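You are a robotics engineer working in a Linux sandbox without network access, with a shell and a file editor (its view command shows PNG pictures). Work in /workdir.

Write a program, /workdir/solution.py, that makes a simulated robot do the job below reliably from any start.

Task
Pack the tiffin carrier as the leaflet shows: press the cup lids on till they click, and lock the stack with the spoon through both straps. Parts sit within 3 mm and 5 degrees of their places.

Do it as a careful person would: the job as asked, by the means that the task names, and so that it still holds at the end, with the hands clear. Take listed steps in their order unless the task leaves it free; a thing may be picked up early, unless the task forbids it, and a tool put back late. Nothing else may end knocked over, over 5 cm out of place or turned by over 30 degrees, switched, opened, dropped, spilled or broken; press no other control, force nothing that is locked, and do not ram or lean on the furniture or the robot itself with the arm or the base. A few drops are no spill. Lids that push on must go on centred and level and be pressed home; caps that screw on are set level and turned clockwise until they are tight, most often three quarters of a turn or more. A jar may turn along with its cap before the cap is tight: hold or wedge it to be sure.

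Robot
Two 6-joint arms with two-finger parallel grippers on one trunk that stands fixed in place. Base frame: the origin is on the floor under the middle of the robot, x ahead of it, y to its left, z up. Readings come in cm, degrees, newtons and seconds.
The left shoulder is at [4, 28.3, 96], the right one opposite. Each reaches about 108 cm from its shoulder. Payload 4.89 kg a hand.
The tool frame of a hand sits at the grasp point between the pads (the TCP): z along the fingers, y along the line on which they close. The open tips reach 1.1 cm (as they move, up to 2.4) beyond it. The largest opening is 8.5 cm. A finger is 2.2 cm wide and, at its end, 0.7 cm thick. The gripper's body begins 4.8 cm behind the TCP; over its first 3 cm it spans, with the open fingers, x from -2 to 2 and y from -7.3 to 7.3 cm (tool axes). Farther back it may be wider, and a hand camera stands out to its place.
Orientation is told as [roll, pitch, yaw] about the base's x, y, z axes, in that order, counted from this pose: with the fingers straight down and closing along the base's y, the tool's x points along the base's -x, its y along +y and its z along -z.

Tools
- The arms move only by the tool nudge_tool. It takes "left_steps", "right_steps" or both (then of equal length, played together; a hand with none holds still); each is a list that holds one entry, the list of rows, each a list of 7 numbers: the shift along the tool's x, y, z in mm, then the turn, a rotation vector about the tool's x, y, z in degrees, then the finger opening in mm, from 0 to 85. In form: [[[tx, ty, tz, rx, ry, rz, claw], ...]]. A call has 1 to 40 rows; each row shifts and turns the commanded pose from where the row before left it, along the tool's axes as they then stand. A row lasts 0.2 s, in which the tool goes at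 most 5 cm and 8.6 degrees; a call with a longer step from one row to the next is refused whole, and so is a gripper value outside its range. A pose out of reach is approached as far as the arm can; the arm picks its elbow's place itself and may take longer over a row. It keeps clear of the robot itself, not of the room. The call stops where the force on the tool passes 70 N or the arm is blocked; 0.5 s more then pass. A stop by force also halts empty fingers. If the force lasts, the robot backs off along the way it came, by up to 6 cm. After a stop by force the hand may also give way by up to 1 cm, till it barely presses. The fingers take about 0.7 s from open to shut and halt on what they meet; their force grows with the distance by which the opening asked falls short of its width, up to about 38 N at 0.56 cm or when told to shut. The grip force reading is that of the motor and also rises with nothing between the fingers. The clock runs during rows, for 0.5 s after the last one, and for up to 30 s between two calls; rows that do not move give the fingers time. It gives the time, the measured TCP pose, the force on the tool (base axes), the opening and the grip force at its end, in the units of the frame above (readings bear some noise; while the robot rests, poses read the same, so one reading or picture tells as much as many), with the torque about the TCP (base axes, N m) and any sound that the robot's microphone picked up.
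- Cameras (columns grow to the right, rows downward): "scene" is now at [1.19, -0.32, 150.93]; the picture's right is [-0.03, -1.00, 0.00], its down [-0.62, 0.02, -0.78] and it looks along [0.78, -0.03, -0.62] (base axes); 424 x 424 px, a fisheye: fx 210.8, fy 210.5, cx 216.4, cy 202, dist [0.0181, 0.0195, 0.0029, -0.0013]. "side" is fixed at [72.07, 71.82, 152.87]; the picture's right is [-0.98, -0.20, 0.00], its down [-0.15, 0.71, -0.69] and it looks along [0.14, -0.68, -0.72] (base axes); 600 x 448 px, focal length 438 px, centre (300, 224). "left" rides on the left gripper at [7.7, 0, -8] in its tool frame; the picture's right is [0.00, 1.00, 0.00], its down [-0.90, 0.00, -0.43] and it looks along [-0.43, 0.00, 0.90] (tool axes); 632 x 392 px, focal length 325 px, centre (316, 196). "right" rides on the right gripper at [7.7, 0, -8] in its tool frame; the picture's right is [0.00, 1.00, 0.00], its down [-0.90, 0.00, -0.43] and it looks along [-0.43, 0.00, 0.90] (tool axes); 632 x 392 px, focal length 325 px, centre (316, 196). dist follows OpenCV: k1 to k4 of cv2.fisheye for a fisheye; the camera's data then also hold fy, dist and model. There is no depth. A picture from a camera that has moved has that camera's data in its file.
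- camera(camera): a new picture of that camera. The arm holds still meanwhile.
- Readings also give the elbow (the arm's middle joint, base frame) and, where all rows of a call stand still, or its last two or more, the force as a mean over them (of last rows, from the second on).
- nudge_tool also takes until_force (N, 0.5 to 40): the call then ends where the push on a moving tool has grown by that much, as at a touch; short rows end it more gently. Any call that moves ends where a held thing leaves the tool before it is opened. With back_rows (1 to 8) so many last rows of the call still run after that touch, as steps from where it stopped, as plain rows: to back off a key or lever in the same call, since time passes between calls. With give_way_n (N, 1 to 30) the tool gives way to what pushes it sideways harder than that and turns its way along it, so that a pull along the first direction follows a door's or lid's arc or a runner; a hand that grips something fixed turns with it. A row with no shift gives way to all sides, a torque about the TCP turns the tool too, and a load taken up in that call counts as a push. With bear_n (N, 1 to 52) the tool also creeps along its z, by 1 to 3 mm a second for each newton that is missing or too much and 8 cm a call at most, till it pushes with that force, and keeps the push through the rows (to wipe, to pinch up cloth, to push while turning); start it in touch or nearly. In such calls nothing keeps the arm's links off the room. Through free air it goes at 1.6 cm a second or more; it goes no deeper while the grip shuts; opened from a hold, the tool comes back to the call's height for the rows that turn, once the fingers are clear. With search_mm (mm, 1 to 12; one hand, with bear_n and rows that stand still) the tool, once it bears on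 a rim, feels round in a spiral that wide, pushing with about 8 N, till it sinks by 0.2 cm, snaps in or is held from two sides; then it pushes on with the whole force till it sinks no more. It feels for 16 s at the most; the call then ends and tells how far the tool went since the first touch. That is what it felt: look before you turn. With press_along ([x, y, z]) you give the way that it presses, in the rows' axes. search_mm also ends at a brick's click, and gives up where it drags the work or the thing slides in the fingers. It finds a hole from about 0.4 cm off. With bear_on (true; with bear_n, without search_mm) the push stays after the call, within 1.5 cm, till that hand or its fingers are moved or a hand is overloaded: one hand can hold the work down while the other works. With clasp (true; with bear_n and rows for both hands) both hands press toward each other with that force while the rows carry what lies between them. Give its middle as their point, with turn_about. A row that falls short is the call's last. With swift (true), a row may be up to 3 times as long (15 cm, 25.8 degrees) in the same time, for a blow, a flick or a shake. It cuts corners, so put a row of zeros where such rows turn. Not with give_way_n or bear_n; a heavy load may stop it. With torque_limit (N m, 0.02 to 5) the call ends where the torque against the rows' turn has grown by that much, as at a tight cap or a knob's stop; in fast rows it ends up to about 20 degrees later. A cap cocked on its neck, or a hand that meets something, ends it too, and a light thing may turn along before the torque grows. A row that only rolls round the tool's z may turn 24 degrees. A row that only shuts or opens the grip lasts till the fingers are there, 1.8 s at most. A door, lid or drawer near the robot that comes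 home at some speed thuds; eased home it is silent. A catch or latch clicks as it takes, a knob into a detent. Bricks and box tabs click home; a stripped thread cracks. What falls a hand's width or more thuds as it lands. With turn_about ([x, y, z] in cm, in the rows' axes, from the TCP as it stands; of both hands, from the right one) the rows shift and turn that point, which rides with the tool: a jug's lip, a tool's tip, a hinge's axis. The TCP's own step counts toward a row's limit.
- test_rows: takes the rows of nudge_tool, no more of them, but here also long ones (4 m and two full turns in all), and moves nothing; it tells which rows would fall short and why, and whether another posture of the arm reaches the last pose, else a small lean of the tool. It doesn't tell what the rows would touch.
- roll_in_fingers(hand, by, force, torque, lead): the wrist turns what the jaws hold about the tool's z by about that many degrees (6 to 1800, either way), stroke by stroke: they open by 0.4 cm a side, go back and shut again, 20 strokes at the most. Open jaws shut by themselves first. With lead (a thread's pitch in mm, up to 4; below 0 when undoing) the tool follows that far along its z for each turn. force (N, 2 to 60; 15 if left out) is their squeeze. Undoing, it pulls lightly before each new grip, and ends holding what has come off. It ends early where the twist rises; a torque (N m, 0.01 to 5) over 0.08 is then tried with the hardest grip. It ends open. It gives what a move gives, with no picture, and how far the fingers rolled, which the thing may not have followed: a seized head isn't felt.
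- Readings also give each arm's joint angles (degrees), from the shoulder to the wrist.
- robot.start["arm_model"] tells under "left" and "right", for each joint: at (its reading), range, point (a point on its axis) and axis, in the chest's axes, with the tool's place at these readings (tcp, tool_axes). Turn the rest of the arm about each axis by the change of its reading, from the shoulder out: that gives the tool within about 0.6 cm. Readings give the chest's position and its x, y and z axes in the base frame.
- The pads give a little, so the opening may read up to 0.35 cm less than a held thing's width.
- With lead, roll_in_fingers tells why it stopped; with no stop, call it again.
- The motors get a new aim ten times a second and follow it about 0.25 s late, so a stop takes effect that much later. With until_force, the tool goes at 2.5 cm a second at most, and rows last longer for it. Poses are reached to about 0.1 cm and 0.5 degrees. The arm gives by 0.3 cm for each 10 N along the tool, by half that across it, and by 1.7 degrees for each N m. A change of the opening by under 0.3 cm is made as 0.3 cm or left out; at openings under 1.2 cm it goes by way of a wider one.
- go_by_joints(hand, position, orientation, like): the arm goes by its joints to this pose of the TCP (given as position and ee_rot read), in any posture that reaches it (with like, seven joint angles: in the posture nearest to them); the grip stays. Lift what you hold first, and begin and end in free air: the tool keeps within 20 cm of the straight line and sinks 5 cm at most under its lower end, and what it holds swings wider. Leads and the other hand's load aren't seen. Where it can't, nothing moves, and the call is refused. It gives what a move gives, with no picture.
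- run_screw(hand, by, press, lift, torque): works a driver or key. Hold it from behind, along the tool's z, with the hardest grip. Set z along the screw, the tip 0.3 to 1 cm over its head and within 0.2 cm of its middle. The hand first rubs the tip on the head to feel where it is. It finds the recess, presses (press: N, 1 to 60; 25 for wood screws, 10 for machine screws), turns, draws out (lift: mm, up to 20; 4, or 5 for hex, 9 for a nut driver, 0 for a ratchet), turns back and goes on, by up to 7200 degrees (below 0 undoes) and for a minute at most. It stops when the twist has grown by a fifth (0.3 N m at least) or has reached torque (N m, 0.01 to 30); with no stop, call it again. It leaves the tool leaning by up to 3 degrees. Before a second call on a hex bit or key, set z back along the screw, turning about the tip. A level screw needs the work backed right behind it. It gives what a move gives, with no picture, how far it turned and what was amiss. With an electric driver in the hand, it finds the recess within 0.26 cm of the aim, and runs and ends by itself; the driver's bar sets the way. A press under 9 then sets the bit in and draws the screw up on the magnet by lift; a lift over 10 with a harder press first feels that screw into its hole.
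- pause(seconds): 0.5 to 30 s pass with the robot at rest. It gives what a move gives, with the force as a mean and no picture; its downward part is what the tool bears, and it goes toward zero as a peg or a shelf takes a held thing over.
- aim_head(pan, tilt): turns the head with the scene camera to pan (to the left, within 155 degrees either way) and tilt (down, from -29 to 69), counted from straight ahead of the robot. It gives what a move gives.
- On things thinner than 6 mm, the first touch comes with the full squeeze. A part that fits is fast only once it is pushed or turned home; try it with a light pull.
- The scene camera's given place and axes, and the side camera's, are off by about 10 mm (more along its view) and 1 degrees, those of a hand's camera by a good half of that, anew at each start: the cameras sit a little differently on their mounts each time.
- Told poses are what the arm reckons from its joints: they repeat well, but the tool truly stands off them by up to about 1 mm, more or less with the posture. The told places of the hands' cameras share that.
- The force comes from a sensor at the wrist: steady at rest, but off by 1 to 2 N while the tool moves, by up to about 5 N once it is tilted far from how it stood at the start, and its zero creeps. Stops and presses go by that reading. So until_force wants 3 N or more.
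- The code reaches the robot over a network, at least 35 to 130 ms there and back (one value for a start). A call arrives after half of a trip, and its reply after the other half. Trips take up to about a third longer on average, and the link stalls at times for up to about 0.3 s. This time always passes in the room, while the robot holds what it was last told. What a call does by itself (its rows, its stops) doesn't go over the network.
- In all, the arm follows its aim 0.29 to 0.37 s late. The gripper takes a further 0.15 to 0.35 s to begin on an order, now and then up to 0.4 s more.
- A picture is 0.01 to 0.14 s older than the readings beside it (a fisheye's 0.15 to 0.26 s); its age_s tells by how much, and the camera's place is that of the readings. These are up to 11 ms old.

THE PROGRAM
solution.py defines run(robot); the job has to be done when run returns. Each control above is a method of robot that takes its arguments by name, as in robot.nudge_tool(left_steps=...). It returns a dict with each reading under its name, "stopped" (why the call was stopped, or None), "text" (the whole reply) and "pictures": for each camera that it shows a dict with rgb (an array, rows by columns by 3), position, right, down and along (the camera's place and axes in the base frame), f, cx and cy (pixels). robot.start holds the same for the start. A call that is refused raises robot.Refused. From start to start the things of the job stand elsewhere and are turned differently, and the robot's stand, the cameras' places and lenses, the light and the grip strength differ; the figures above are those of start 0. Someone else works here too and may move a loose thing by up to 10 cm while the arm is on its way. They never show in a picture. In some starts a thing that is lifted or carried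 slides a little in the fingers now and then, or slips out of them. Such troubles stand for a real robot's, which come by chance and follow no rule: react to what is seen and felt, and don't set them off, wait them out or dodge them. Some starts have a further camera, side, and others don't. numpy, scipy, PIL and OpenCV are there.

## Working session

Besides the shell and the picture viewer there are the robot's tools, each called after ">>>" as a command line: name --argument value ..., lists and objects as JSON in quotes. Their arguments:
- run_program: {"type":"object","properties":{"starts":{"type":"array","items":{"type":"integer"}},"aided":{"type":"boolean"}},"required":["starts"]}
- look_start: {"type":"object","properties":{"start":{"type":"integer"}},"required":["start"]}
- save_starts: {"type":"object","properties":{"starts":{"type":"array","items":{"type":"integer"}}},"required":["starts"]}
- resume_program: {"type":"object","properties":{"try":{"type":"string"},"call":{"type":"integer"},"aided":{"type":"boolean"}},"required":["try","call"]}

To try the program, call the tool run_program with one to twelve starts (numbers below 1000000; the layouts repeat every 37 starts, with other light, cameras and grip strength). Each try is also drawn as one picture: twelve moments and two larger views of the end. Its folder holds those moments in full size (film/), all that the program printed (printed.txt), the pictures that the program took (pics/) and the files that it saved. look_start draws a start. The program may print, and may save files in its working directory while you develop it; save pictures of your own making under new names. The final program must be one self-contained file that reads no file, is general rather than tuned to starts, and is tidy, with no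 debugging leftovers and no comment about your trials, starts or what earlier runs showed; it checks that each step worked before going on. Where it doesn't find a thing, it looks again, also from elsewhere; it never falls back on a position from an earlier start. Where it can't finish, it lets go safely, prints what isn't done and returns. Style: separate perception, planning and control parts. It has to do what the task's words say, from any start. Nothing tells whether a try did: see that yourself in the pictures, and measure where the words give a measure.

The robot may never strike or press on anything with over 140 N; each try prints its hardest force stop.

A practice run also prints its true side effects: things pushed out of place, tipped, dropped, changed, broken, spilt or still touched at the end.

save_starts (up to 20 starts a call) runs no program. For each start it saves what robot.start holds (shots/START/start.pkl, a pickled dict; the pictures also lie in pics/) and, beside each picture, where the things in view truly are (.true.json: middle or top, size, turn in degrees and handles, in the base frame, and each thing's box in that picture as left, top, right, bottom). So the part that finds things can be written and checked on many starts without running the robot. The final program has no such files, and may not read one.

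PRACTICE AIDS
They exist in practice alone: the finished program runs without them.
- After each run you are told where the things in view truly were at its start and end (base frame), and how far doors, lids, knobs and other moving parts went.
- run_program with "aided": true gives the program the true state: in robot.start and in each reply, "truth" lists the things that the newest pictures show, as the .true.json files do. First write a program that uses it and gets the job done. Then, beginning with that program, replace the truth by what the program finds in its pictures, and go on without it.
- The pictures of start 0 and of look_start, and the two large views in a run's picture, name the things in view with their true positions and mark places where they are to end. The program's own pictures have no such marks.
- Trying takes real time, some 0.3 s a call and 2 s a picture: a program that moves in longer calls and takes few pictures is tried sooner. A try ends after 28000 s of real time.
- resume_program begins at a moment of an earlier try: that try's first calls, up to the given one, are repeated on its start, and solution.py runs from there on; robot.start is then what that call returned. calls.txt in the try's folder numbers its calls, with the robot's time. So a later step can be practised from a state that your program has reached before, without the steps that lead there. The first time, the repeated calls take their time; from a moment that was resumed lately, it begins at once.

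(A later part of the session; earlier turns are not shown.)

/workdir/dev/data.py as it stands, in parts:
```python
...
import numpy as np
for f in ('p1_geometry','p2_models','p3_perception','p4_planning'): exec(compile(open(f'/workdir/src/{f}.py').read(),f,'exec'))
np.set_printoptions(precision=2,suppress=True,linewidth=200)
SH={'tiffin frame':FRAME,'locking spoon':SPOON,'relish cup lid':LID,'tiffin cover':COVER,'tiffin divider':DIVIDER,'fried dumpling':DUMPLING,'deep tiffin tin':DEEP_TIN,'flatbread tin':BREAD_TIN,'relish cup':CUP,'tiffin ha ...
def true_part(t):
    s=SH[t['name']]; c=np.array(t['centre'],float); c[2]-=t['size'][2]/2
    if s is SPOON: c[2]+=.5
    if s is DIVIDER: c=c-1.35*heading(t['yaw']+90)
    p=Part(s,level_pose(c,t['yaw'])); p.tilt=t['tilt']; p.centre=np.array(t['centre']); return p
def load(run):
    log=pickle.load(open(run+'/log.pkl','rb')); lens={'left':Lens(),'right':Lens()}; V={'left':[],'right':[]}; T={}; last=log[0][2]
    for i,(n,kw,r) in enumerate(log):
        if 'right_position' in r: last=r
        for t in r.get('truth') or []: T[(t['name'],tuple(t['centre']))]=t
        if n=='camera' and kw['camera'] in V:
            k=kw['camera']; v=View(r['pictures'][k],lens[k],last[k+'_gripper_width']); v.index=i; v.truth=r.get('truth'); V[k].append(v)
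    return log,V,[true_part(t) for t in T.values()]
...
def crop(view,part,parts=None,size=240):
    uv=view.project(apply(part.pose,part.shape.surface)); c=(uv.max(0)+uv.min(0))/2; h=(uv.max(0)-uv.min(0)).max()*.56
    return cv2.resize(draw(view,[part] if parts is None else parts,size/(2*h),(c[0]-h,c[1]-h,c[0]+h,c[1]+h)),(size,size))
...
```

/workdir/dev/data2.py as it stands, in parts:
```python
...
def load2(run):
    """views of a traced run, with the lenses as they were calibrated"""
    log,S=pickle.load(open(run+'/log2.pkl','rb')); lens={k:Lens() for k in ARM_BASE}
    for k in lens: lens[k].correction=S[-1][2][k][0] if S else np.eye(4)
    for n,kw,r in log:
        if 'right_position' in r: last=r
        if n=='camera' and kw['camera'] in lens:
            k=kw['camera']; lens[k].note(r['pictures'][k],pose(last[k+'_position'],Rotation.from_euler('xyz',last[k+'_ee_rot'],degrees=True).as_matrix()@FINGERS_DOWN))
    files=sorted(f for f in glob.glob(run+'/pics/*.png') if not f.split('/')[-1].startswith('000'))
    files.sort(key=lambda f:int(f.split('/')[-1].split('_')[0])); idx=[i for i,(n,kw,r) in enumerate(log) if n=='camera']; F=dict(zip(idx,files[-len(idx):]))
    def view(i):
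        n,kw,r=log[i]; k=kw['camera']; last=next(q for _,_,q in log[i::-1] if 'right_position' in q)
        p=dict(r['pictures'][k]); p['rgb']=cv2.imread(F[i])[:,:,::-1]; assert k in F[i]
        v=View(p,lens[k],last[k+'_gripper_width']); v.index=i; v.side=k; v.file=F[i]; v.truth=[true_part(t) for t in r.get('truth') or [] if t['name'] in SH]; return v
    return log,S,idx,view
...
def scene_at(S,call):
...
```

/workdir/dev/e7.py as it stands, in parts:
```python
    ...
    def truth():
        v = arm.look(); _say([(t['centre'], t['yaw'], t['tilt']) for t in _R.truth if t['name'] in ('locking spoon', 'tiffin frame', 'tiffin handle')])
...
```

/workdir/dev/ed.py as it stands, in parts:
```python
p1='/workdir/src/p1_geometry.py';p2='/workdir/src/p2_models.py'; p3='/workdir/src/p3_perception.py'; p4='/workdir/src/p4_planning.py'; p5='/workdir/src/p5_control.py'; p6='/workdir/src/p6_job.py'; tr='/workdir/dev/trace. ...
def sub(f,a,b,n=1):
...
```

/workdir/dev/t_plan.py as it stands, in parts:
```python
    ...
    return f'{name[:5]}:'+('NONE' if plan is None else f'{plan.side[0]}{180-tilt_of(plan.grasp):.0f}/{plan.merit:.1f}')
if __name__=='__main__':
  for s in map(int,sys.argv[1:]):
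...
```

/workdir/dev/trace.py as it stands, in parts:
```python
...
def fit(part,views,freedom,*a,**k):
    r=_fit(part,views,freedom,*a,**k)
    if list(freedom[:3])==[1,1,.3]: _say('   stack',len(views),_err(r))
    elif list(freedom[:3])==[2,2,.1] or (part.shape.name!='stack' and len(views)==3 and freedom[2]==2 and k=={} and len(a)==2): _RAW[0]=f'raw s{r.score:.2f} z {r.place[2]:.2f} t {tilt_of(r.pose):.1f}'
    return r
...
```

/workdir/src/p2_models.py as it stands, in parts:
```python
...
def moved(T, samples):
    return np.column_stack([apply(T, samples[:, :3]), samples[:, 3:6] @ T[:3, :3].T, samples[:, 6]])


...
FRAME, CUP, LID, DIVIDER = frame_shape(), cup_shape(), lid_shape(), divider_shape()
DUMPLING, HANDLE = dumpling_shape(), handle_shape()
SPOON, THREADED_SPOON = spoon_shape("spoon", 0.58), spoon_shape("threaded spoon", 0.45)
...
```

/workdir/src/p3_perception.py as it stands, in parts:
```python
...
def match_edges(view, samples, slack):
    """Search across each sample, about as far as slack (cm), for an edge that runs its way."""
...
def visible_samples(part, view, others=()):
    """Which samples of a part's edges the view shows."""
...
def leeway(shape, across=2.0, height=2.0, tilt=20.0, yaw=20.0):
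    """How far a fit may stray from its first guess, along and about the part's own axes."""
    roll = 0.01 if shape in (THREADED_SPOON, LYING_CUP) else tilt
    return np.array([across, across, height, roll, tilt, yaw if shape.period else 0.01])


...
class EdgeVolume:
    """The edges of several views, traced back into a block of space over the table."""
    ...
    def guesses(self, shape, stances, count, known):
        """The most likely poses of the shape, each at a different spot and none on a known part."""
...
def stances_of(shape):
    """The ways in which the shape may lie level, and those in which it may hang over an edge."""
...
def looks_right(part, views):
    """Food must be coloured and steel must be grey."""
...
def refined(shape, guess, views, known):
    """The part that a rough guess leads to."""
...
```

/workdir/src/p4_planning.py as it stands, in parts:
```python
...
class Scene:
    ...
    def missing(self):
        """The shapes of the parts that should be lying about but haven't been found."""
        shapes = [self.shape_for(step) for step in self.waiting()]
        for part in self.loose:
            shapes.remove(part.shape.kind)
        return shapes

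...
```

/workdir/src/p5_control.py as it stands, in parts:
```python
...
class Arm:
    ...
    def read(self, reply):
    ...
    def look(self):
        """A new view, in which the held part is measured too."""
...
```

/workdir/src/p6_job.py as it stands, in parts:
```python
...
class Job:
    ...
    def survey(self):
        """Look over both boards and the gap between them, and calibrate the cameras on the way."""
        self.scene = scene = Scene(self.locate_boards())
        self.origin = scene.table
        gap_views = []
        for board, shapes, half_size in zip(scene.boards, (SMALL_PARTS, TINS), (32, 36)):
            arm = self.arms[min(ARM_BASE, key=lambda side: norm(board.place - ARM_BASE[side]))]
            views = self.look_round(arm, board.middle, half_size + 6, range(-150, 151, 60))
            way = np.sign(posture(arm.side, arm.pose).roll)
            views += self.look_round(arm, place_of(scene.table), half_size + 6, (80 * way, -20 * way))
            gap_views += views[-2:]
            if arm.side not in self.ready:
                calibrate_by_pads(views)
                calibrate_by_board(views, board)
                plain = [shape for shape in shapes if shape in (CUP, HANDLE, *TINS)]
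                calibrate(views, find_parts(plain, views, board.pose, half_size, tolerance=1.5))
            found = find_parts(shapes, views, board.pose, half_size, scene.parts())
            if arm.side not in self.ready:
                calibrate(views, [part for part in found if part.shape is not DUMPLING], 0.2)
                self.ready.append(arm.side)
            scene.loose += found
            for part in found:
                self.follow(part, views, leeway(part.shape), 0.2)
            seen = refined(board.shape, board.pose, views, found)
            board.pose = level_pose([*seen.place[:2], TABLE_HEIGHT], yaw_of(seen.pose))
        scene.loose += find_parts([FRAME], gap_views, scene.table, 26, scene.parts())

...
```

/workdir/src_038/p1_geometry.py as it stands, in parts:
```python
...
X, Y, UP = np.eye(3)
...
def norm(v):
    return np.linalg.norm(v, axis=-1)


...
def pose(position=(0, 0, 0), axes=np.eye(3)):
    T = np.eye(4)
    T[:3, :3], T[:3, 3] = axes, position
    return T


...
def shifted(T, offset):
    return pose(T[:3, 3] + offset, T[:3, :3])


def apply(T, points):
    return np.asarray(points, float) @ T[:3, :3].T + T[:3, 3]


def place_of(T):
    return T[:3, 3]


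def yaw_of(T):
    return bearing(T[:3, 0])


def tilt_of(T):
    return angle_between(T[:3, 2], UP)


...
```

```bash
cd /workdir; cat > dev/t_l18.py <<'E'
exec(open('/workdir/dev/data2.py').read())
run=sys.argv[1]; log,S,idx,view=load2('/workdir/runs/'+run)
V=[view(i) for i in idx[:8]]
T={}
for n,kw,r in log[:100]:
    for t in r.get('truth') or []: T[(t['name'],tuple(np.round(t['centre'],0)))]=t
for k,t in sorted(T.items()):
    if 'lid' in k[0] or 'spoon' in k[0]: print(k[0],t['centre'],t['tilt'],t['yaw'])
sc=scene_at(S,10**9) if S else None
print([ (b.place) for b in sc.boards])
E
OMP_NUM_THREADS=1 python3 dev/t_l18.py 043_start18; grep -n "spoon" runs/043_start18/out.txt | head -3; ls shots | head -50 | tr '\n' ' '
```

```text
locking spoon [93.3, -39.9, 76.7] 0 -90.0
relish cup lid [66.1, -56.6, 76.7] 0 -158.0
relish cup lid [74.0, -27.6, 76.2] 51 137.0
[array([ 79.6 , -43.44,  74.  ]), array([79.42, 16.55, 74.  ])]
1:[39] survey missing ['spoon'] [0.43, 0.42] 
4:[39] look over [ 78.02 -12.98  74.  ] ['spoon']
5:[52]    now missing ['spoon'] frame s0.61 tilt 0.0/0 err [0.04 0.03 0.05] yaw 0.1
0 1 10 11 12 13 14 15 16 17 18 19 2 20 21 22 23 24 25 26 27 28 29 3 30 31 32 33 34 35 36 4 5 6 7 8 9 
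```

```bash
cd /workdir; cat > dev/t_l18.py <<'E'
exec(open('/workdir/dev/data2.py').read())
run=sys.argv[1]; log,S,idx,view=load2('/workdir/runs/'+run)
V=[view(i) for i in idx[:8]]; sc=scene_at(S,10**9); board=sc.boards[0]
P=list({tuple(p.centre):p for v in V for p in v.truth}.values())
sp=[p for p in P if p.shape is SPOON][0]
r=refined(SPOON,sp.pose,V,[]); print('from truth',r.score,r.place-sp.place,[int(visible_samples(r,v).sum()) for v in V],[round(fit(r,[v],leeway(SPOON),slack=.1).score,2) for v in V])
vol=EdgeVolume(V,board.pose,32,9)
for g in vol.guesses(SPOON,stances_of(SPOON)[0],8,[]):
    r=refined(SPOON,g,V,[]); print(place_of(g),round(yaw_of(g)),'->',r.place,round(yaw_of(r.pose)),round(r.score,2),round(tilt_of(r.pose)))
print('lid')
for g in vol.guesses(LID,stances_of(LID)[1],10,[]):
    r=refined(LID,g,V,[]); print(place_of(g),round(tilt_of(g)),'->',r.place,round(tilt_of(r.pose)),round(r.score,2),looks_right(r,V))
best=[]
for T in stances_of(LID)[1]:
    if tilt_of(T)>45:
        G=shifted(T,np.array([74,-27.6,76.2])-apply(T,1.1*UP)); r=refined(LID,G,V,[]); best.append(r); print('true',round(r.score,2),r.place,round(tilt_of(r.pose)),r.pose[:3,2],looks_right(r,V))
r=max(best,key=lambda r:r.score)
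cv2.imwrite('/workdir/pics/m1.png',np.vstack([np.hstack([crop(v,r,None,180) for v in V]),np.hstack([crop(v,r,[],180) for v in V])]))
E
OMP_NUM_THREADS=1 python3 dev/t_l18.py 043_start18
```

```text
from truth 0.727684483031839 [0.09 0.08 0.06] [117, 87, 117, 98, 117, 104, 42, 55] [np.float64(0.64), np.float64(0.6), np.float64(0.65), np.float64(0.72), np.float64(0.72), np.float64(0.65), np.float64(0.76), np.float64(0.81)]
[ 93.39 -40.1   76.8 ] -90 -> [ 93.39 -39.82  76.86] -90 0.73 2
[ 80.87 -73.73  74.3 ] 0 -> [ 79.45 -73.89  73.88] 0 0.39 8
[ 77.87 -73.74  74.3 ] 0 -> [ 80.98 -73.92  73.87] 0 0.41 11
[ 79.37 -73.74  74.3 ] 0 -> [ 80.91 -73.9   73.87] 0 0.4 10
[ 82.37 -73.73  74.3 ] 0 -> [ 80.88 -73.89  73.86] 0 0.39 8
[ 83.57 -73.43  74.3 ] -179 -> [ 82.84 -74.22  73.7 ] -177 0.42 21
[ 85.37 -73.42  74.3 ] -179 -> [ 82.85 -74.22  73.69] -177 0.42 22
[ 76.67 -73.44  74.3 ] -179 -> [ 77.33 -73.75  74.  ] -177 0.4 8
lid
[ 66.13 -57.27  74.8 ] 25 -> [ 66.22 -56.56  75.64] 0 0.6 True
[ 73.61 -47.65  74.8 ] 25 -> [ 73.81 -47.05  75.64] 0 0.56 True
[ 83.86 -70.73  75.17] 38 -> [ 83.88 -72.71  73.28] 48 0.41 False
[ 90.76 -70.71  74.8 ] 25 -> [ 90.86 -71.2   74.78] 37 0.39 False
[ 87.16 -70.72  74.8 ] 25 -> [ 87.51 -71.22  74.76] 37 0.4 True
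[ 85.36 -70.72  75.17] 38 -> [ 85.79 -72.73  73.2 ] 48 0.41 False
[ 89.27 -72.21  74.8 ] 25 -> [ 89.62 -72.74  74.17] 26 0.22 False
[ 83.87 -72.23  74.8 ] 25 -> [ 84.31 -72.82  74.11] 26 0.2 False
[ 86.57 -71.92  74.8 ] 25 -> [ 86.68 -72.3   74.52] 25 0.21 False
[ 89.26 -70.71  74.8 ] 25 -> [ 89.45 -71.25  74.74] 37 0.41 False
true 0.12 [ 74.2  -26.93  75.54] 56 [-0.17 -0.82  0.55] True
true 0.11 [ 73.03 -26.6   75.6 ] 68 [ 0.74 -0.56  0.37] True
true 0.13 [ 72.62 -27.44  75.88] 65 [ 0.9  -0.07  0.43] True
true 0.39 [ 74.04 -28.41  75.49] 50 [0.02 0.76 0.64] True
true 0.47 [ 74.06 -28.4   75.6 ] 52 [-0.01  0.79  0.62] True
true 0.41 [ 74.06 -28.41  75.53] 50 [-0.    0.77  0.64] True
true 0.12 [ 75.26 -27.55  75.43] 54 [-0.81  0.06  0.58] True
true 0.12 [ 74.56 -26.96  75.48] 58 [-0.38 -0.76  0.54] True
```

```bash
cd /workdir; cat > dev/t_replay.py <<'E'
# replays the survey of recorded runs with the present code
exec(open('/workdir/dev/data2.py').read())
for f in ('p5_control','p6_job'): exec(compile(open(f'/workdir/src/{f}.py').read(),f,'exec'))
class Fake:
    def __init__(s,log): s.start=log[0][2]
def replay(run):
    log,S=pickle.load(open('/workdir/runs/'+run+'/log2.pkl','rb'))
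    files=sorted(f for f in glob.glob('/workdir/runs/'+run+'/pics/*.png') if not f.split('/')[-1].startswith('000'))
    files.sort(key=lambda f:int(f.split('/')[-1].split('_')[0])); idx=[i for i,(n,kw,r) in enumerate(log) if n=='camera']; F=dict(zip(idx,files[-len(idx):]))
    job=Job(Fake(log)); todo=list(idx); truth={}
    def look_round(arm,target,distance,rolls):
        out=[]
        for _ in rolls:
            i=todo[0]; n,kw,r=log[i]
            if kw['camera']!=arm.side: break
            todo.pop(0); arm.read(next(q for _,_,q in log[i::-1] if 'right_position' in q))
            p=dict(r['pictures'][arm.side]); p['rgb']=cv2.imread(F[i])[:,:,::-1]
            for t in r.get('truth') or []:
                if t['name'] in SH: truth[t['name'],tuple(np.round(t['centre']))]=true_part(t)
            job.robot.camera=lambda camera:{'pictures':{camera:p}}; out.append(arm.look())
        job.views=getattr(job,'views',[])+out
        return out
    job.look_round=look_round; t=time.process_time(); job.survey()
    P=list(truth.values()); Fd=job.scene.loose
    err=[min((norm((p.middle-q.centre)[:2 if p.shape is DIVIDER else 3]) for q in P if q.shape is p.shape),default=9) for p in Fd]
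    print(run,f'{time.process_time()-t:.0f}s missing',[s.name for s in job.scene.missing()],' '.join(f'{p.shape.name}:{p.score:.2f}/{tilt_of(p.pose):.0f}/e{e:.1f}' for p,e in zip(Fd,err) if e>(.45 if p.shape is not DIVIDER else 1.8) or p.score<.5 and p.shape is not DUMPLING or tilt_of(p.pose)>8),flush=True)
    return job
if __name__=='__main__':
    for run in sys.argv[1:]: job=replay(run)
E
OMP_NUM_THREADS=1 python3 dev/t_replay.py 043_start18 042_start18 038_start18; head -3 runs/042_start18/out.txt | cut -c1-250
```

```text
043_start18 22s missing ['spoon'] lid:0.57/0/e12.3 upturned lid:0.50/55/e9.0 cover:0.66/15/e0.1
042_start18 21s missing ['spoon'] lid:0.57/0/e12.3 upturned lid:0.51/54/e9.0 cover:0.66/15/e0.1
038_start18 20s missing ['spoon'] lid:0.57/0/e12.3 upturned lid:0.48/55/e9.0 cover:0.66/15/e0.1
[39] survey missing ['spoon'] [0.43, 0.42] 
    {'left': array([-0.11, -0.3 , -1.4 , -0.02, -0.4 ,  0.14]), 'right': array([-0.27,  0.42,  0.28,  0.04, -0.71, -0.29])} 
    handle:0.73/0 cup:0.63/0 cup:0.62/0 cup:0.63/0 lid:0.60/0 lid:0.57/0 dumpling:0.56/0 divider:0.52/0 upturned lid:0.51/54 dumpling:0.61/0 dumpling:0.60/0 flatbread tin:0.64/0 deep tin:0.62/0 deep tin:0.62/0 cover:0.66/15 frame:0.62/0
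```

```bash
cd /workdir; sed -n 1,72p src/p4_planning.py; sed -n 106,322p src/p4_planning.py
```

```text
# ======================================================================================
# Planning
# ======================================================================================

@dataclass(eq=False)
class Step:
    """A step of the leaflet. The seat is in the frame's axes, whose x runs through both straps."""
    name: str
    shape: Shape
    seat: np.ndarray
    colour: int = 0  # of a cup: its rank among the three, from green over yellow to red
    cup: "Step" = None  # of a lid: the cup that it closes


def around(radius, angle, height):
    return pose(radius * heading(angle) + height * UP)


FOOTING = Step("frame", FRAME, pose())
CUPS = [Step(f"{name} relish", CUP, around(3.1, angle, 0.95), colour)
        for name, angle, colour in (("green", 90, 0), ("red", 210, 2), ("yellow", 330, 1))]
LIDS = [Step(f"lid of the {cup.name}", LID, cup.seat @ LID_SEAT, cup=cup) for cup in CUPS]
DUMPLINGS = [Step(f"dumpling {n + 1}", DUMPLING, around(3.3, 30 + 120 * n, 6.55)) for n in range(3)]
CROWN = Step("handle", HANDLE, pose(16.55 * UP))
LOCK = Step("spoon", SPOON, pose([2.27, 0, 16.93]))
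TIERS = [[FOOTING],
         [Step("first deep tin", DEEP_TIN, pose(0.45 * UP))],
         [*CUPS, *LIDS],
         [Step("second deep tin", DEEP_TIN, pose(5.95 * UP))],
         [Step("divider", DIVIDER, pose(6.45 * UP)), *DUMPLINGS],
         [Step("flatbread tin", BREAD_TIN, pose(11.45 * UP))],
         [Step("cover", COVER, pose(14.55 * UP))],
         [CROWN],
         [LOCK]]
STEPS = [step for tier in TIERS for step in tier]
SMALL_PARTS = [*[CUP, LID, DUMPLING] * 3, DIVIDER, HANDLE, SPOON]
TINS = [DEEP_TIN, DEEP_TIN, BREAD_TIN, COVER]


@dataclass
class Grip:
    """How a kind of part is held."""
    tips: tuple  # where the fingertips go, in the part's frame
    width: float  # of what lies between the pads
    opening: float  # of the fingers on their way to the part
    release: float  # and on their way from it
    leans: tuple  # of the hand, about the line on which the fingers close
    sways: tuple = (0,)  # of the hand, out of that line
    yaws: tuple = (0,)
    spins: tuple = tuple(range(0, 360, 10))  # turns about the part's axis that give as good a hold
    squeeze: float = 0.0  # the opening that is asked for to hold it
    near: float = 3.5  # the length of the last stretch, which runs along the part's axis
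    depth: float = 0.0  # by which the fingers reach past the point given for their tips

    def styles(self, higher):
        """The tool's poses in the part's frame, before any spin."""
        for yaw, sway, lean in itertools.product(self.yaws, self.sways, self.leans):
            tips = np.add(self.tips, (higher + 0.6 * abs(np.sin(np.radians(lean)))) * UP)
            axes = turned(X, sway) @ turned(Y, lean) @ pose(axes=FINGERS_DOWN)
            yield level_pose(tips, yaw) @ axes @ pose((self.depth - fingertip(self.width)) * UP)


def either_way(*angles):
    return tuple(sorted({sign * angle for angle in angles for sign in (1, -1)}))


def wall_grip(height):
    return Grip((5.93, 0, height), 0.4, 2.6, 1.6, either_way(0, 12), yaws=(90, 270))



# How far short of its seat the spoon is with its tip clear of the carrier, with its tip in the far strap,
# and when fingers on its stem are sure to have met the near strap.
LINED_UP, THROUGH, PAST_TOUCH = 17.5, 2.0, 1.0
# The offsets of its tip, to the side and upward, that are tried in turn where it butts.
AIMS = [(aside, up) for aside in (0, 0.4, -0.4) for up in (0, 0.2, -0.2, 0.4, -0.4, 0.6, -0.6)]
WINDOW_PLAY = 0.15  # by which the stem is over its seat when it is in the middle of a strap's window

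WORKING_REACH = 84.0  # from the nearer arm's base to a carrier that a hand can still get into
TIGHT, AMPLE, TRANSIT = -0.1, 1.2, 2.5  # clearances: the least, enough for work, enough for speed


class Scene:
    """Where everything is."""

    def __init__(self, boards):
        self.boards = boards
        self.loose = []
        self.stack = None  # the frame, with the tins that are in it
        self.packed = {}  # the parts that lie open in the stack, by their step
        self.done = []  # the steps whose parts are covered or fixed for good

    @property
    def table(self):
        """A pose on the table top, midway between the boards, with y from the right one to the left."""
        right, left = (board.place for board in self.boards)
        return level_pose((right + left) / 2, bearing(left - right) - 90)

    @property
    def site(self):
        """The best pose for the frame: at the front of the gap, with its straps to the left and the right."""
        return self.table @ level_pose(-9 * X, -90)

    @property
    def overhead(self):
        """The height above which the carrier isn't met, wherever it stands."""
        return TABLE_HEIGHT + max(FRAME.height, self.stack.shape.height if self.stack else 0) + 1.5

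    def parts(self, without=None):
        leaflet = Part(LEAFLET, self.table @ pose(BOARD_SIZE / 2 * X))
        everything = [leaflet, *self.loose, *filter(None, [self.stack]), *self.packed.values()]
        return [part for part in everything if part is not without]

    def shape_for(self, step):
        return CLOSED_CUP if any(other.cup is step for other in self.done) else step.shape

    def waiting(self):
        """The steps whose parts aren't in the stack."""
        return [step for step in STEPS if step not in self.done and step not in self.packed]

    def missing(self):
        """The shapes of the parts that should be lying about but haven't been found."""
        shapes = [self.shape_for(step) for step in self.waiting()]
        for part in self.loose:
            shapes.remove(part.shape.kind)
        return shapes

    def candidates(self, step):
        """The parts that will do for a step, the most convenient first."""
        if step in self.packed:
            return [self.packed[step]]
        parts = [part for part in self.loose if part.shape is self.shape_for(step)]
        if self.shape_for(step) is CUP:
            rank = sum(other.shape is CUP and other.colour < step.colour for other in self.waiting())
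            return [sorted(parts, key=lambda cup: cup.redness)[min(rank, len(parts) - 1)]]
        return sorted(parts, key=lambda part: (not self.in_stack(part.place), tilt_of(part.pose) > 8,
                                               apply(inverse(self.table), part.place)[0]))

    def seat_of(self, step):
        if step.cup:
            return aligned(self.packed[step.cup].pose, UP) @ LID_SEAT
        return self.stack.pose @ step.seat

    def finish(self, tier):
        """From now on the tier's tin or handle counts as a part of the stack; the rest gets covered."""
        for step in self.packed:
            if step.shape.radius > 6:
                self.stack.shape = joined("stack", self.stack.shape, step.shape, step.seat, period=180,
                                          rests=[0], doubts=FRAME.doubts, least_score=FRAME.least_score)
        self.done += [step for step in tier if step not in self.done]
        self.packed = {}

    def remove(self, part):
        self.loose = [other for other in self.loose if other is not part]
        self.packed = {step: other for step, other in self.packed.items() if other is not part}

    def move_stack(self, seen):
        """Stand the stack where it was seen, the same way round as before, with what lies in it."""
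        old, yaw = self.stack.pose, yaw_of(self.stack.pose)
        self.stack.pose = level_pose([*seen.place[:2], TABLE_HEIGHT], yaw + wrapped(yaw_of(seen.pose) - yaw, 180))
        for part in self.packed.values():
            part.pose = self.stack.pose @ inverse(old) @ part.pose

    def in_stack(self, point):
        return self.stack is not None and norm((point - self.stack.place)[:2]) < 7

    def rest_heights(self, part):
        """The heights at which the part can be taken to lie level if it looks nearly so."""
        if not self.in_stack(part.place):
            return np.add(TABLE_HEIGHT, part.shape.rests)
        return [self.seat_of(DUMPLINGS[0])[2, 3]] * (part.shape is DUMPLING)

    def ground(self, points):
        """The height of the table or of a board under each point."""
        heights = np.full(len(points), TABLE_HEIGHT)
        for board in self.boards:
            local = apply(inverse(board.pose), points)
            heights += BOARD_THICKNESS * (abs(local[:, :2]) < board.shape.surface[:, :2].max(0)).all(1)
        return heights


class Space:
    """The room that one hand has, with what it holds, among the things of the scene."""

    def __init__(self, scene, side, without=None):
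        self.scene, self.side = scene, side
        self.points = np.vstack([part.surface for part in (*scene.boards, *scene.parts(without))])

    def clearance(self, tool, width, held=None):
        low, high = hand_boxes(round(width, 1))
        local = apply(inverse(tool), self.points)
        local[:, 1] = abs(local[:, 1])
        near = local[((local > low.min(0) - TRANSIT) & (local < high.max(0) + TRANSIT)).all(1)]
        gaps = [signed_length(np.maximum(low[:, None] - near, near - high[:, None])).min(initial=TRANSIT)]
        balls = posture(self.side, tool).wrist
        tall = self.points[self.points[:, 2] > balls[:, 2].min() - WRIST_RADIUS - TRANSIT]
        gaps.append(norm(tall - balls[:, None]).min(initial=np.inf) - WRIST_RADIUS)
        outermost = np.vstack([apply(tool, hand_corners(round(width, 1))), balls - WRIST_RADIUS * UP])
        if held:
            carried = tool @ held.pose
            local = apply(inverse(carried), self.points)
            near = local[norm(local - held.shape.height / 2 * UP) < held.shape.size + TRANSIT]
            gaps += [solid.distance(near).min(initial=TRANSIT) for solid in held.shape.solids]
            outermost = np.vstack([outermost, apply(carried, held.shape.surface[::3])])
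        return min(*gaps, (outermost[:, 2] - self.scene.ground(outermost)).min())

    def least_clearance(self, corners, width, held=None, spacing=1.5, give_up=-np.inf):
        """The clearance along a path, or minus infinity if the arm can't follow it."""
        least, allowed = np.inf, max(posture(self.side, corners[0]).strain + 0.1, 0)
        for tool in reversed(path_through(self.side, corners, spacing, 4 * spacing)):
            if posture(self.side, tool).strain > allowed:
                return -np.inf
            least = min(least, self.clearance(tool, width, held))
            if least < give_up:
                break
        return least

    def merit(self, way, width):
        """How good a way to or from a part is: clear of things, and away from the arm's limits."""
        arm = posture(self.side, way[0])
        if arm.strain > -0.3:
            return -np.inf
        clearance = self.least_clearance(way, width, give_up=TIGHT)
        if clearance < TIGHT:
            return -np.inf
        return min(clearance, AMPLE) - 0.1 * (arm.roll / 180) ** 2 - 0.02 * max(0, arm.reach - 75)


def path_through(side, corners, stride, turn):
    """Tool poses along straight legs. The hand turns about the vertical, the way its wrist allows."""
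    poses = [corners[0]]
    for A, B in zip(corners, corners[1:]):
        a, b = posture(side, A), posture(side, B)
        *_, z, w = Rotation.from_matrix(B[:3, :3] @ A[:3, :3].T).as_quat()
        expected = (b.swing - a.swing) - (b.roll - a.roll)
        twist = expected + wrapped(2 * np.degrees(np.arctan2(z, w)) - expected)
        untwisted = pose(place_of(B), rotation(-twist * UP) @ B[:3, :3])
        tilting = norm(step_of(inverse(A) @ untwisted)[3:])
        longest = max(norm(place_of(B) - place_of(A)) / stride, np.hypot(twist, tilting) / turn, 1e-3)
        for share in steps(0, 1, 1 / longest)[1:]:
            T = between(A, untwisted, share)
            poses.append(pose(place_of(T), rotation(share * twist * UP) @ T[:3, :3]))
    return poses


def within_reach(side, tool, spare):
    """The pose, drawn toward the arm's base as far as needed to leave this much reach to spare."""
    inward = unit((ARM_BASE[side] - place_of(tool)) * [1, 1, 0])
    for pull in range(40):
        if posture(side, shifted(tool, pull * inward)).reach < LONGEST_REACH - spare:
            break
    return shifted(tool, pull * inward)


def plan_route(space, start, goal, width, held):
    """Corners of a path that goes up, across at the lowest clear height, and down; or None."""
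    ends = [place_of(start)[2], place_of(goal)[2]]
    needed = [min(space.clearance(tool, width, held), AMPLE) - 0.3 for tool in (start, goal)]
    for height, spare in itertools.product(max(ends) + np.arange(0, 30, 2.5), (0.2, 4, 10)):
        tops = [within_reach(space.side, shifted(tool, (height - z) * UP) if height > z + 1 else tool, spare)
                for tool, z in zip((start, goal), ends)]
        legs = (tops, TRANSIT - 0.3), ([start, tops[0]], needed[0]), ([tops[1], goal], needed[1])
        if posture(space.side, tops[1]).strain > 0:
            continue
        if all(space.least_clearance(leg, width, held, 2.0, least) >= least for leg, least in legs):
            return [top for top, end in zip(tops, (start, goal)) if not np.allclose(top, end)] + [goal]
    return None


def plan_view(space, target, distance, roll, width, held):
    """A tool pose from which the camera sees the target, from this distance or a little more."""
    outward = bearing(target - ARM_BASE[space.side])
    hand = pose(axes=FINGERS_DOWN)
    hand = turned(UP, posture(space.side, shifted(hand, target)).swing - roll) @ hand
    changes = itertools.product(range(0, 26, 2), range(-30, 60, 3))
    for farther, swing in sorted(changes, key=lambda change: change[0] + 0.4 * abs(change[1])):
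        centred = shifted(hand, -apply(hand @ MOUNT, (distance + farther) * UP))
        tool = pose(target) @ turned(heading(outward - 90), swing) @ centred
        lowest = apply(tool, np.vstack([hand_corners(WIDE_OPEN), *([held.surface] if held else [])]))[:, 2].min()
        arm = posture(space.side, tool)
        if lowest > space.scene.overhead and arm.reach > SHORTEST_REACH + 6 and arm.strain < -0.5:
            if space.clearance(tool, width, held) >= TRANSIT:
                return tool
    return None


def way_to(scene, shape, target, grasp):
```

View /workdir/pics/m1.png

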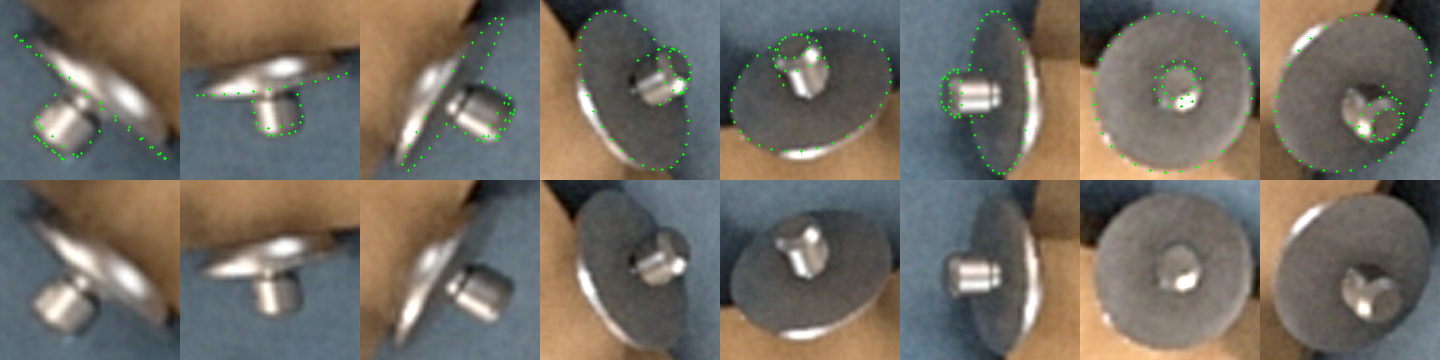

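```bash
cd /workdir; cat > dev/t_cands.py <<'E'
__name__='x'
exec(open('/workdir/dev/t_replay.py').read())
_refined=refined; C=[]
def refined(shape,guess,views,known):
    r=_refined(shape,guess,views,known); C.append((r,views,known)); return r
out=[]
for run in sys.argv[1:]:
    C.clear(); job=replay(run); sc=job.scene
    P=[p for v in job.views for p in []]
    log,S=pickle.load(open('/workdir/runs/'+run+'/log2.pkl','rb')); T=[true_part(t) for n,kw,r in log[:40] for t in r.get('truth') or [] if t['name'] in SH]
    seen=[]
    for r,views,known in C:
        if r.shape.name=='board' or r.score<r.shape.least_score-.05 or not looks_right(r,views): continue
        if any(q.shape is r.shape and norm(q.place-r.place)<.5 for q in seen): continue
        seen.append(r)
        true=any(q.shape is r.shape and norm((q.centre-r.middle)[:2])<(1.8 if r.shape is DIVIDER else 1) for q in T) or any(q.shape is r.shape and norm(q.place-r.place)<.7 and q.score>.55 for q in sc.loose)
        onpart=any(norm((q.centre-r.middle)[:2])<q.shape.radius+1 for q in T)
        Q=[];A=[]
        for v in views:
            ch=visible_samples(r,v,known)
            if ch.sum()>=8:
                Q.append(match_edges(v,moved(r.pose,r.shape.edges[ch]),.06).quality); A.append(np.nonzero(ch)[0])
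        if not Q: continue
        if (true and (r.score<.56 or len(Q)<4) and r.shape is not DUMPLING) or (not true and not onpart):
            print('  ','TRUE ' if true else 'false',r.shape.name,r.place,f'tilt {tilt_of(r.pose):.0f} s {r.score:.2f} views {len(Q)}/{len(views)} per view',np.round([q.mean() for q in Q],1))
E
sed -i 's/found = find_parts(shapes, views, board.pose, half_size, scene.parts())/found = find_parts(shapes, views, board.pose, half_size, scene.loose)/' src/p6_job.py
OMP_NUM_THREADS=1 python3 dev/t_cands.py 043_start18 042_start18 038_start4 > /tmp/a.txt & OMP_NUM_THREADS=1 python3 dev/t_cands.py 029_start5 029_start10 029_start8 > /tmp/b.txt; wait; cat /tmp/a.txt /tmp/b.txt | cut -c1-200
```

```text
Traceback (most recent call last):
  File "/workdir/dev/t_cands.py", line 2, in <module>
    exec(open('/workdir/dev/t_replay.py').read())
    ~~~~^^^^^^^^^^^^^^^^^^^^^^^^^^^^^^^^^^^^^^^^^
  File "<string>", line 2, in <module>
  File "<string>", line 1, in <module>
  File "<string>", line 3, in <module>
  File "p4_planning", line 7, in <module>
AttributeError: 'NoneType' object has no attribute '__dict__'. Did you mean: '__dir__'?
Traceback (most recent call last):
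  File "/workdir/dev/t_cands.py", line 2, in <module>
    exec(open('/workdir/dev/t_replay.py').read())
    ~~~~^^^^^^^^^^^^^^^^^^^^^^^^^^^^^^^^^^^^^^^^^
  File "<string>", line 2, in <module>
  File "<string>", line 1, in <module>
  File "<string>", line 3, in <module>
  File "p4_planning", line 7, in <module>
AttributeError: 'NoneType' object has no attribute '__dict__'. Did you mean: '__dir__'?
```

```bash
cd /workdir; sed -i "s/^__name__='x'/_LIB=True/" dev/t_cands.py; sed -i "s/^if __name__=='__main__':/if '_LIB' not in globals():/" dev/t_replay.py
OMP_NUM_THREADS=1 python3 dev/t_cands.py 043_start18 042_start18 038_start4 > /tmp/a.txt 2>&1 & OMP_NUM_THREADS=1 python3 dev/t_cands.py 029_start5 029_start10 029_start8 > /tmp/b.txt 2>&1; wait; cat /tmp/a.txt /tmp/b.txt | cut -c1-200
```

```text
043_start18 19s missing [] lid:0.57/0/e12.3 upturned lid:0.50/55/e9.0 cover:0.66/15/e0.1
   TRUE  cup [ 65.85 -39.1   75.19] tilt 4 s 0.42 views 6/8 per view [0.6 0.5 0.4 0.4 0.4 0.5]
   TRUE  handle [ 87.61 -37.3   76.44] tilt 1 s 0.49 views 8/8 per view [0.5 0.5 0.5 0.6 0.5 0.4 0.5 0.6]
   TRUE  divider [ 76.65 -56.68  75.52] tilt 1 s 0.54 views 6/8 per view [0.6 0.6 0.6 0.5 0.5 0.5]
   TRUE  lid [ 74.05 -28.4   75.59] tilt 52 s 0.47 views 8/8 per view [0.3 0.3 0.4 0.5 0.5 0.5 0.5 0.6]
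   TRUE  divider [ 76.34 -56.11  75.42] tilt 11 s 0.38 views 6/8 per view [0.3 0.5 0.5 0.4 0.3 0.3]
   false upturned lid [ 91.35 -71.26  74.44] tilt 35 s 0.44 views 4/8 per view [0.3 0.3 0.9 0.1]
   false upturned lid [ 91.01 -69.91  74.99] tilt 55 s 0.50 views 4/8 per view [0.8 0.3 0.4 0.1]
   false upturned lid [ 83.94 -69.62  75.4 ] tilt 55 s 0.47 views 4/8 per view [0.9 0.5 0.3 0.2]
   false upturned lid [ 88.77 -69.72  75.26] tilt 55 s 0.45 views 4/8 per view [0.8 0.4 0.3 0.2]
   false upturned lid [ 85.08 -70.12  74.72] tilt 54 s 0.44 views 4/8 per view [0.9 0.3 0.4 0. ]
   TRUE  deep tin [69.75  9.2  75.2 ] tilt 2 s 0.45 views 8/8 per view [0.6 0.5 0.4 0.4 0.4 0.6 0.3 0.4]
   TRUE  flatbread tin [92.58 30.65 75.25] tilt 0 s 0.51 views 6/8 per view [0.6 0.5 0.6 0.6 0.5 0.5]
   TRUE  cover [68.71 32.66 75.5 ] tilt 2 s 0.44 views 6/8 per view [0.4 0.6 0.5 0.4 0.4 0.4]
   TRUE  cover [68.28 32.41 74.67] tilt 9 s 0.44 views 6/8 per view [0.5 0.5 0.5 0.4 0.4 0.5]
   TRUE  cover [68.62 32.03 75.09] tilt 8 s 0.47 views 6/8 per view [0.5 0.5 0.5 0.4 0.5 0.5]
   TRUE  cover [68.1  32.53 75.78] tilt 14 s 0.43 views 6/8 per view [0.5 0.5 0.4 0.4 0.4 0.4]
   TRUE  cover [69.15 32.39 75.16] tilt 16 s 0.43 views 6/8 per view [0.5 0.5 0.5 0.4 0.4 0.4]
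   TRUE  frame [ 75.81 -14.24  74.  ] tilt 2 s 0.37 views 4/4 per view [0.3 0.4 0.5 0.3]
042_start18 19s missing [] lid:0.57/0/e12.3 upturned lid:0.50/54/e9.0 cover:0.66/15/e0.1
   TRUE  cup [ 65.85 -39.08  75.21] tilt 2 s 0.44 views 6/8 per view [0.6 0.5 0.4 0.4 0.4 0.5]
   TRUE  handle [ 87.61 -37.3   76.43] tilt 1 s 0.48 views 8/8 per view [0.5 0.5 0.5 0.6 0.5 0.4 0.5 0.6]
   TRUE  divider [ 76.66 -56.69  75.53] tilt 1 s 0.53 views 6/8 per view [0.6 0.6 0.6 0.5 0.5 0.5]
   false upturned lid [ 84.04 -69.94  74.96] tilt 55 s 0.44 views 4/8 per view [0.8 0.4 0.3 0.1]
   false upturned lid [ 90.85 -71.29  74.43] tilt 36 s 0.45 views 4/8 per view [0.3 0.4 0.9 0.2]
   false upturned lid [ 90.57 -69.78  75.19] tilt 54 s 0.50 views 4/8 per view [0.8 0.4 0.3 0.2]
   false upturned lid [ 84.83 -70.02  74.86] tilt 54 s 0.45 views 4/8 per view [0.8 0.3 0.4 0.1]
   false upturned lid [ 88.05 -69.8   75.15] tilt 55 s 0.46 views 4/8 per view [0.9 0.4 0.3 0.2]
   TRUE  deep tin [69.75  9.16 75.19] tilt 2 s 0.45 views 8/8 per view [0.6 0.5 0.4 0.4 0.4 0.6 0.3 0.4]
   TRUE  deep tin [70.01  8.81 74.91] tilt 0 s 0.40 views 8/8 per view [0.4 0.6 0.5 0.4 0.3 0.3 0.2 0.4]
   TRUE  flatbread tin [92.6  30.68 75.19] tilt 0 s 0.50 views 6/8 per view [0.5 0.5 0.6 0.6 0.5 0.5]
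   TRUE  cover [68.74 32.66 75.53] tilt 3 s 0.44 views 6/8 per view [0.4 0.6 0.5 0.4 0.4 0.4]
   TRUE  cover [68.62 32.03 75.1 ] tilt 8 s 0.47 views 6/8 per view [0.5 0.6 0.4 0.4 0.5 0.5]
   TRUE  cover [68.29 32.23 74.7 ] tilt 8 s 0.44 views 6/8 per view [0.5 0.6 0.4 0.3 0.4 0.4]
   TRUE  cover [68.09 32.49 75.79] tilt 14 s 0.43 views 6/8 per view [0.5 0.4 0.4 0.4 0.4 0.4]
   TRUE  cover [69.17 32.41 75.17] tilt 16 s 0.41 views 6/8 per view [0.4 0.5 0.5 0.4 0.4 0.4]
   TRUE  frame [ 75.85 -14.31  73.97] tilt 3 s 0.41 views 4/4 per view [0.3 0.5 0.6 0.3]
038_start4 21s missing [] lid:0.63/0/e9.3 lid:0.53/38/e0.2 cover:0.66/16/e0.3
   TRUE  cup [ 65.71 -28.98  74.98] tilt 5 s 0.40 views 6/8 per view [0.6 0.5 0.3 0.3 0.3 0.5]
   TRUE  divider [ 72.05 -47.04  74.98] tilt 6 s 0.40 views 7/8 per view [0.5 0.4 0.4 0.3 0.4 0.4 0.1]
   TRUE  lid [ 80.79 -17.65  75.  ] tilt 38 s 0.53 views 8/8 per view [0.4 0.4 0.4 0.6 0.6 0.5 0.6 0.6]
   false lid [ 91.06 -60.8   74.91] tilt 37 s 0.39 views 4/8 per view [0.1 0.5 0.7 0.5]
   false lid [ 94.46 -60.74  74.99] tilt 37 s 0.37 views 4/8 per view [0.1 0.5 0.6 0.5]
   false lid [ 88.   -60.8   74.91] tilt 37 s 0.38 views 4/8 per view [0.1 0.5 0.7 0.5]
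   false upturned lid [ 88.26 -61.32  74.32] tilt 35 s 0.41 views 4/8 per view [0.2 0.4 0.9 0.3]
   false upturned lid [ 86.52 -59.77  75.1 ] tilt 58 s 0.49 views 4/8 per view [0.8 0.4 0.4 0.3]
   TRUE  flatbread tin [89.96 35.87 75.15] tilt 1 s 0.48 views 7/8 per view [0.5 0.4 0.4 0.5 0.6 0.5 0.3]
   TRUE  flatbread tin [90.38 35.54 74.88] tilt 3 s 0.43 views 7/8 per view [0.4 0.5 0.5 0.5 0.4 0.4 0.3]
   TRUE  cover [66.68 39.91 74.48] tilt 8 s 0.44 views 6/8 per view [0.4 0.5 0.4 0.4 0.4 0.4]
   TRUE  cover [66.92 40.23 75.31] tilt 5 s 0.41 views 6/8 per view [0.3 0.6 0.5 0.3 0.4 0.4]
   TRUE  cover [66.57 39.86 75.57] tilt 14 s 0.41 views 6/8 per view [0.4 0.5 0.4 0.4 0.4 0.4]
   TRUE  cover [67.61 39.95 75.04] tilt 15 s 0.40 views 6/8 per view [0.4 0.4 0.5 0.4 0.4 0.4]
   TRUE  frame [88.07 -3.2  73.84] tilt 1 s 0.54 views 4/4 per view [0.7 0.6 0.4 0.6]
029_start5 19s missing [] upturned lid:0.50/55/e9.0
   TRUE  handle [ 87.45 -26.88  76.41] tilt 1 s 0.54 views 8/8 per view [0.5 0.6 0.5 0.6 0.5 0.5 0.6 0.7]
   false lid [ 62.28 -61.06  74.9 ] tilt 35 s 0.44 views 4/8 per view [0.  0.6 0.5 0.5]
   false lid [ 88.83 -61.61  74.09] tilt 43 s 0.46 views 4/8 per view [0.1 0.6 0.5 0.7]
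   false lid [ 87.5  -61.3   74.68] tilt 36 s 0.42 views 4/8 per view [0.1 0.5 0.7 0.5]
   false lid [ 93.4  -61.3   74.69] tilt 36 s 0.40 views 4/8 per view [0.1 0.5 0.7 0.5]
   false lid [ 85.89 -60.9   74.72] tilt 43 s 0.45 views 4/8 per view [0.1 0.5 0.5 0.7]
   false lid [ 60.18 -62.27  73.59] tilt 42 s 0.38 views 3/8 per view [0.5 0.4 0.4]
   false upturned lid [ 88.22 -60.12  74.87] tilt 55 s 0.49 views 4/8 per view [0.9 0.3 0.3 0.4]
   false upturned lid [ 86.64 -60.06  74.95] tilt 55 s 0.51 views 4/8 per view [0.9 0.3 0.3 0.3]
   false upturned lid [ 89.28 -60.05  74.96] tilt 55 s 0.51 views 4/8 per view [0.9 0.3 0.4 0.4]
   false upturned lid [ 91.7  -60.11  74.9 ] tilt 55 s 0.51 views 4/8 per view [0.9 0.3 0.4 0.4]
   false upturned lid [ 92.85 -60.19  74.79] tilt 55 s 0.50 views 4/8 per view [0.9 0.3 0.3 0.3]
   TRUE  deep tin [83.1  17.62 75.67] tilt 1 s 0.55 views 8/8 per view [0.6 0.5 0.5 0.6 0.6 0.6 0.5 0.6]
   TRUE  deep tin [66.05 19.69 75.59] tilt 0 s 0.55 views 8/8 per view [0.5 0.5 0.5 0.6 0.6 0.6 0.6 0.6]
   TRUE  flatbread tin [89.55 42.08 75.09] tilt 2 s 0.41 views 6/8 per view [0.3 0.4 0.5 0.4 0.4 0.3]
   TRUE  cover [68.82 40.3  75.  ] tilt 3 s 0.46 views 6/8 per view [0.5 0.4 0.4 0.4 0.4 0.5]
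   TRUE  cover [69.24 40.63 75.05] tilt 1 s 0.47 views 6/8 per view [0.4 0.4 0.5 0.5 0.5 0.4]
   TRUE  deep tin [65.62 19.67 75.23] tilt 2 s 0.42 views 8/8 per view [0.4 0.3 0.3 0.4 0.4 0.5 0.2 0.4]
   TRUE  frame [86.72 -4.27 73.97] tilt 1 s 0.53 views 4/4 per view [0.7 0.7 0.4 0.4]
   TRUE  frame [87.2  -4.47 73.14] tilt 2 s 0.39 views 4/4 per view [0.4 0.4 0.3 0.4]
029_start10 19s missing ['spoon'] lid:0.60/0/e16.1 divider:0.60/23/e1.3 lid:0.50/39/e0.1
   TRUE  handle [ 87.47 -27.3   76.48] tilt 1 s 0.56 views 8/8 per view [0.5 0.6 0.6 0.5 0.6 0.5 0.4 0.6]
   false lid [ 90.39 -61.03  75.04] tilt 36 s 0.44 views 4/8 per view [0.5 0.7 0.6 0.1]
   TRUE  lid [ 74.29 -17.88  75.2 ] tilt 39 s 0.50 views 8/8 per view [0.5 0.7 0.6 0.4 0.3 0.3 0.6 0.6]
   false lid [ 61.67 -61.89  73.93] tilt 42 s 0.38 views 4/8 per view [0.6 0.3 0.6 0.2]
   false lid [ 86.51 -61.04  75.04] tilt 36 s 0.39 views 4/8 per view [0.5 0.7 0.7 0.1]
   false upturned lid [ 87.23 -60.12  74.97] tilt 56 s 0.49 views 4/8 per view [0.3 0.2 0.3 0.8]
   false upturned lid [ 89.28 -60.03  75.1 ] tilt 56 s 0.41 views 4/8 per view [0.4 0.2 0.4 0.8]
   false upturned lid [ 93.64 -60.17  74.88] tilt 57 s 0.44 views 4/8 per view [0.3 0.2 0.3 0.8]
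   false upturned lid [ 97.37 -16.01  74.34] tilt 60 s 0.42 views 6/8 per view [0.8 0.3 0.3 0.1 0.7 0.3]
   false upturned lid [ 85.12 -60.26  74.77] tilt 56 s 0.49 views 3/8 per view [0.3 0.2 0.8]
   false upturned lid [ 74.46 -60.64  74.26] tilt 57 s 0.52 views 4/8 per view [0.4 0.4 0.7 0.7]
   TRUE  deep tin [65.96 14.58 75.19] tilt 1 s 0.43 views 8/8 per view [0.6 0.5 0.3 0.4 0.4 0.5 0.3 0.3]
   TRUE  cover [67.54 32.92 75.02] tilt 3 s 0.50 views 6/8 per view [0.6 0.6 0.4 0.4 0.4 0.5]
029_start8 20s missing [] lid:0.62/0/e10.9 cup:0.51/37/e0.1
   TRUE  handle [ 87.52 -27.37  76.36] tilt 1 s 0.50 views 8/8 per view [0.5 0.5 0.5 0.6 0.5 0.5 0.5 0.6]
   TRUE  cup [ 64.87 -20.61  75.14] tilt 26 s 0.41 views 8/8 per view [0.5 0.2 0.5 0.6 0.5 0.5 0.3 0. ]
   TRUE  cup [ 65.16 -28.71  75.28] tilt 18 s 0.51 views 7/8 per view [0.6 0.6 0.6 0.4 0.5 0.5 0. ]
   TRUE  cup [ 74.61 -48.95  75.33] tilt 37 s 0.51 views 6/8 per view [0.6 0.7 0.5 0.4 0.5 0.4]
   TRUE  cup [ 65.54 -20.07  75.12] tilt 26 s 0.44 views 8/8 per view [0.3 0.6 0.7 0.6 0.4 0.4 0.4 0.2]
   TRUE  cup [ 64.36 -29.22  75.09] tilt 28 s 0.46 views 7/8 per view [0.5 0.5 0.4 0.5 0.6 0.6 0.1]
   TRUE  flatbread tin [87.28 35.31 74.45] tilt 5 s 0.40 views 8/8 per view [0.4 0.3 0.4 0.4 0.5 0.4 0.2 0.3]
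```

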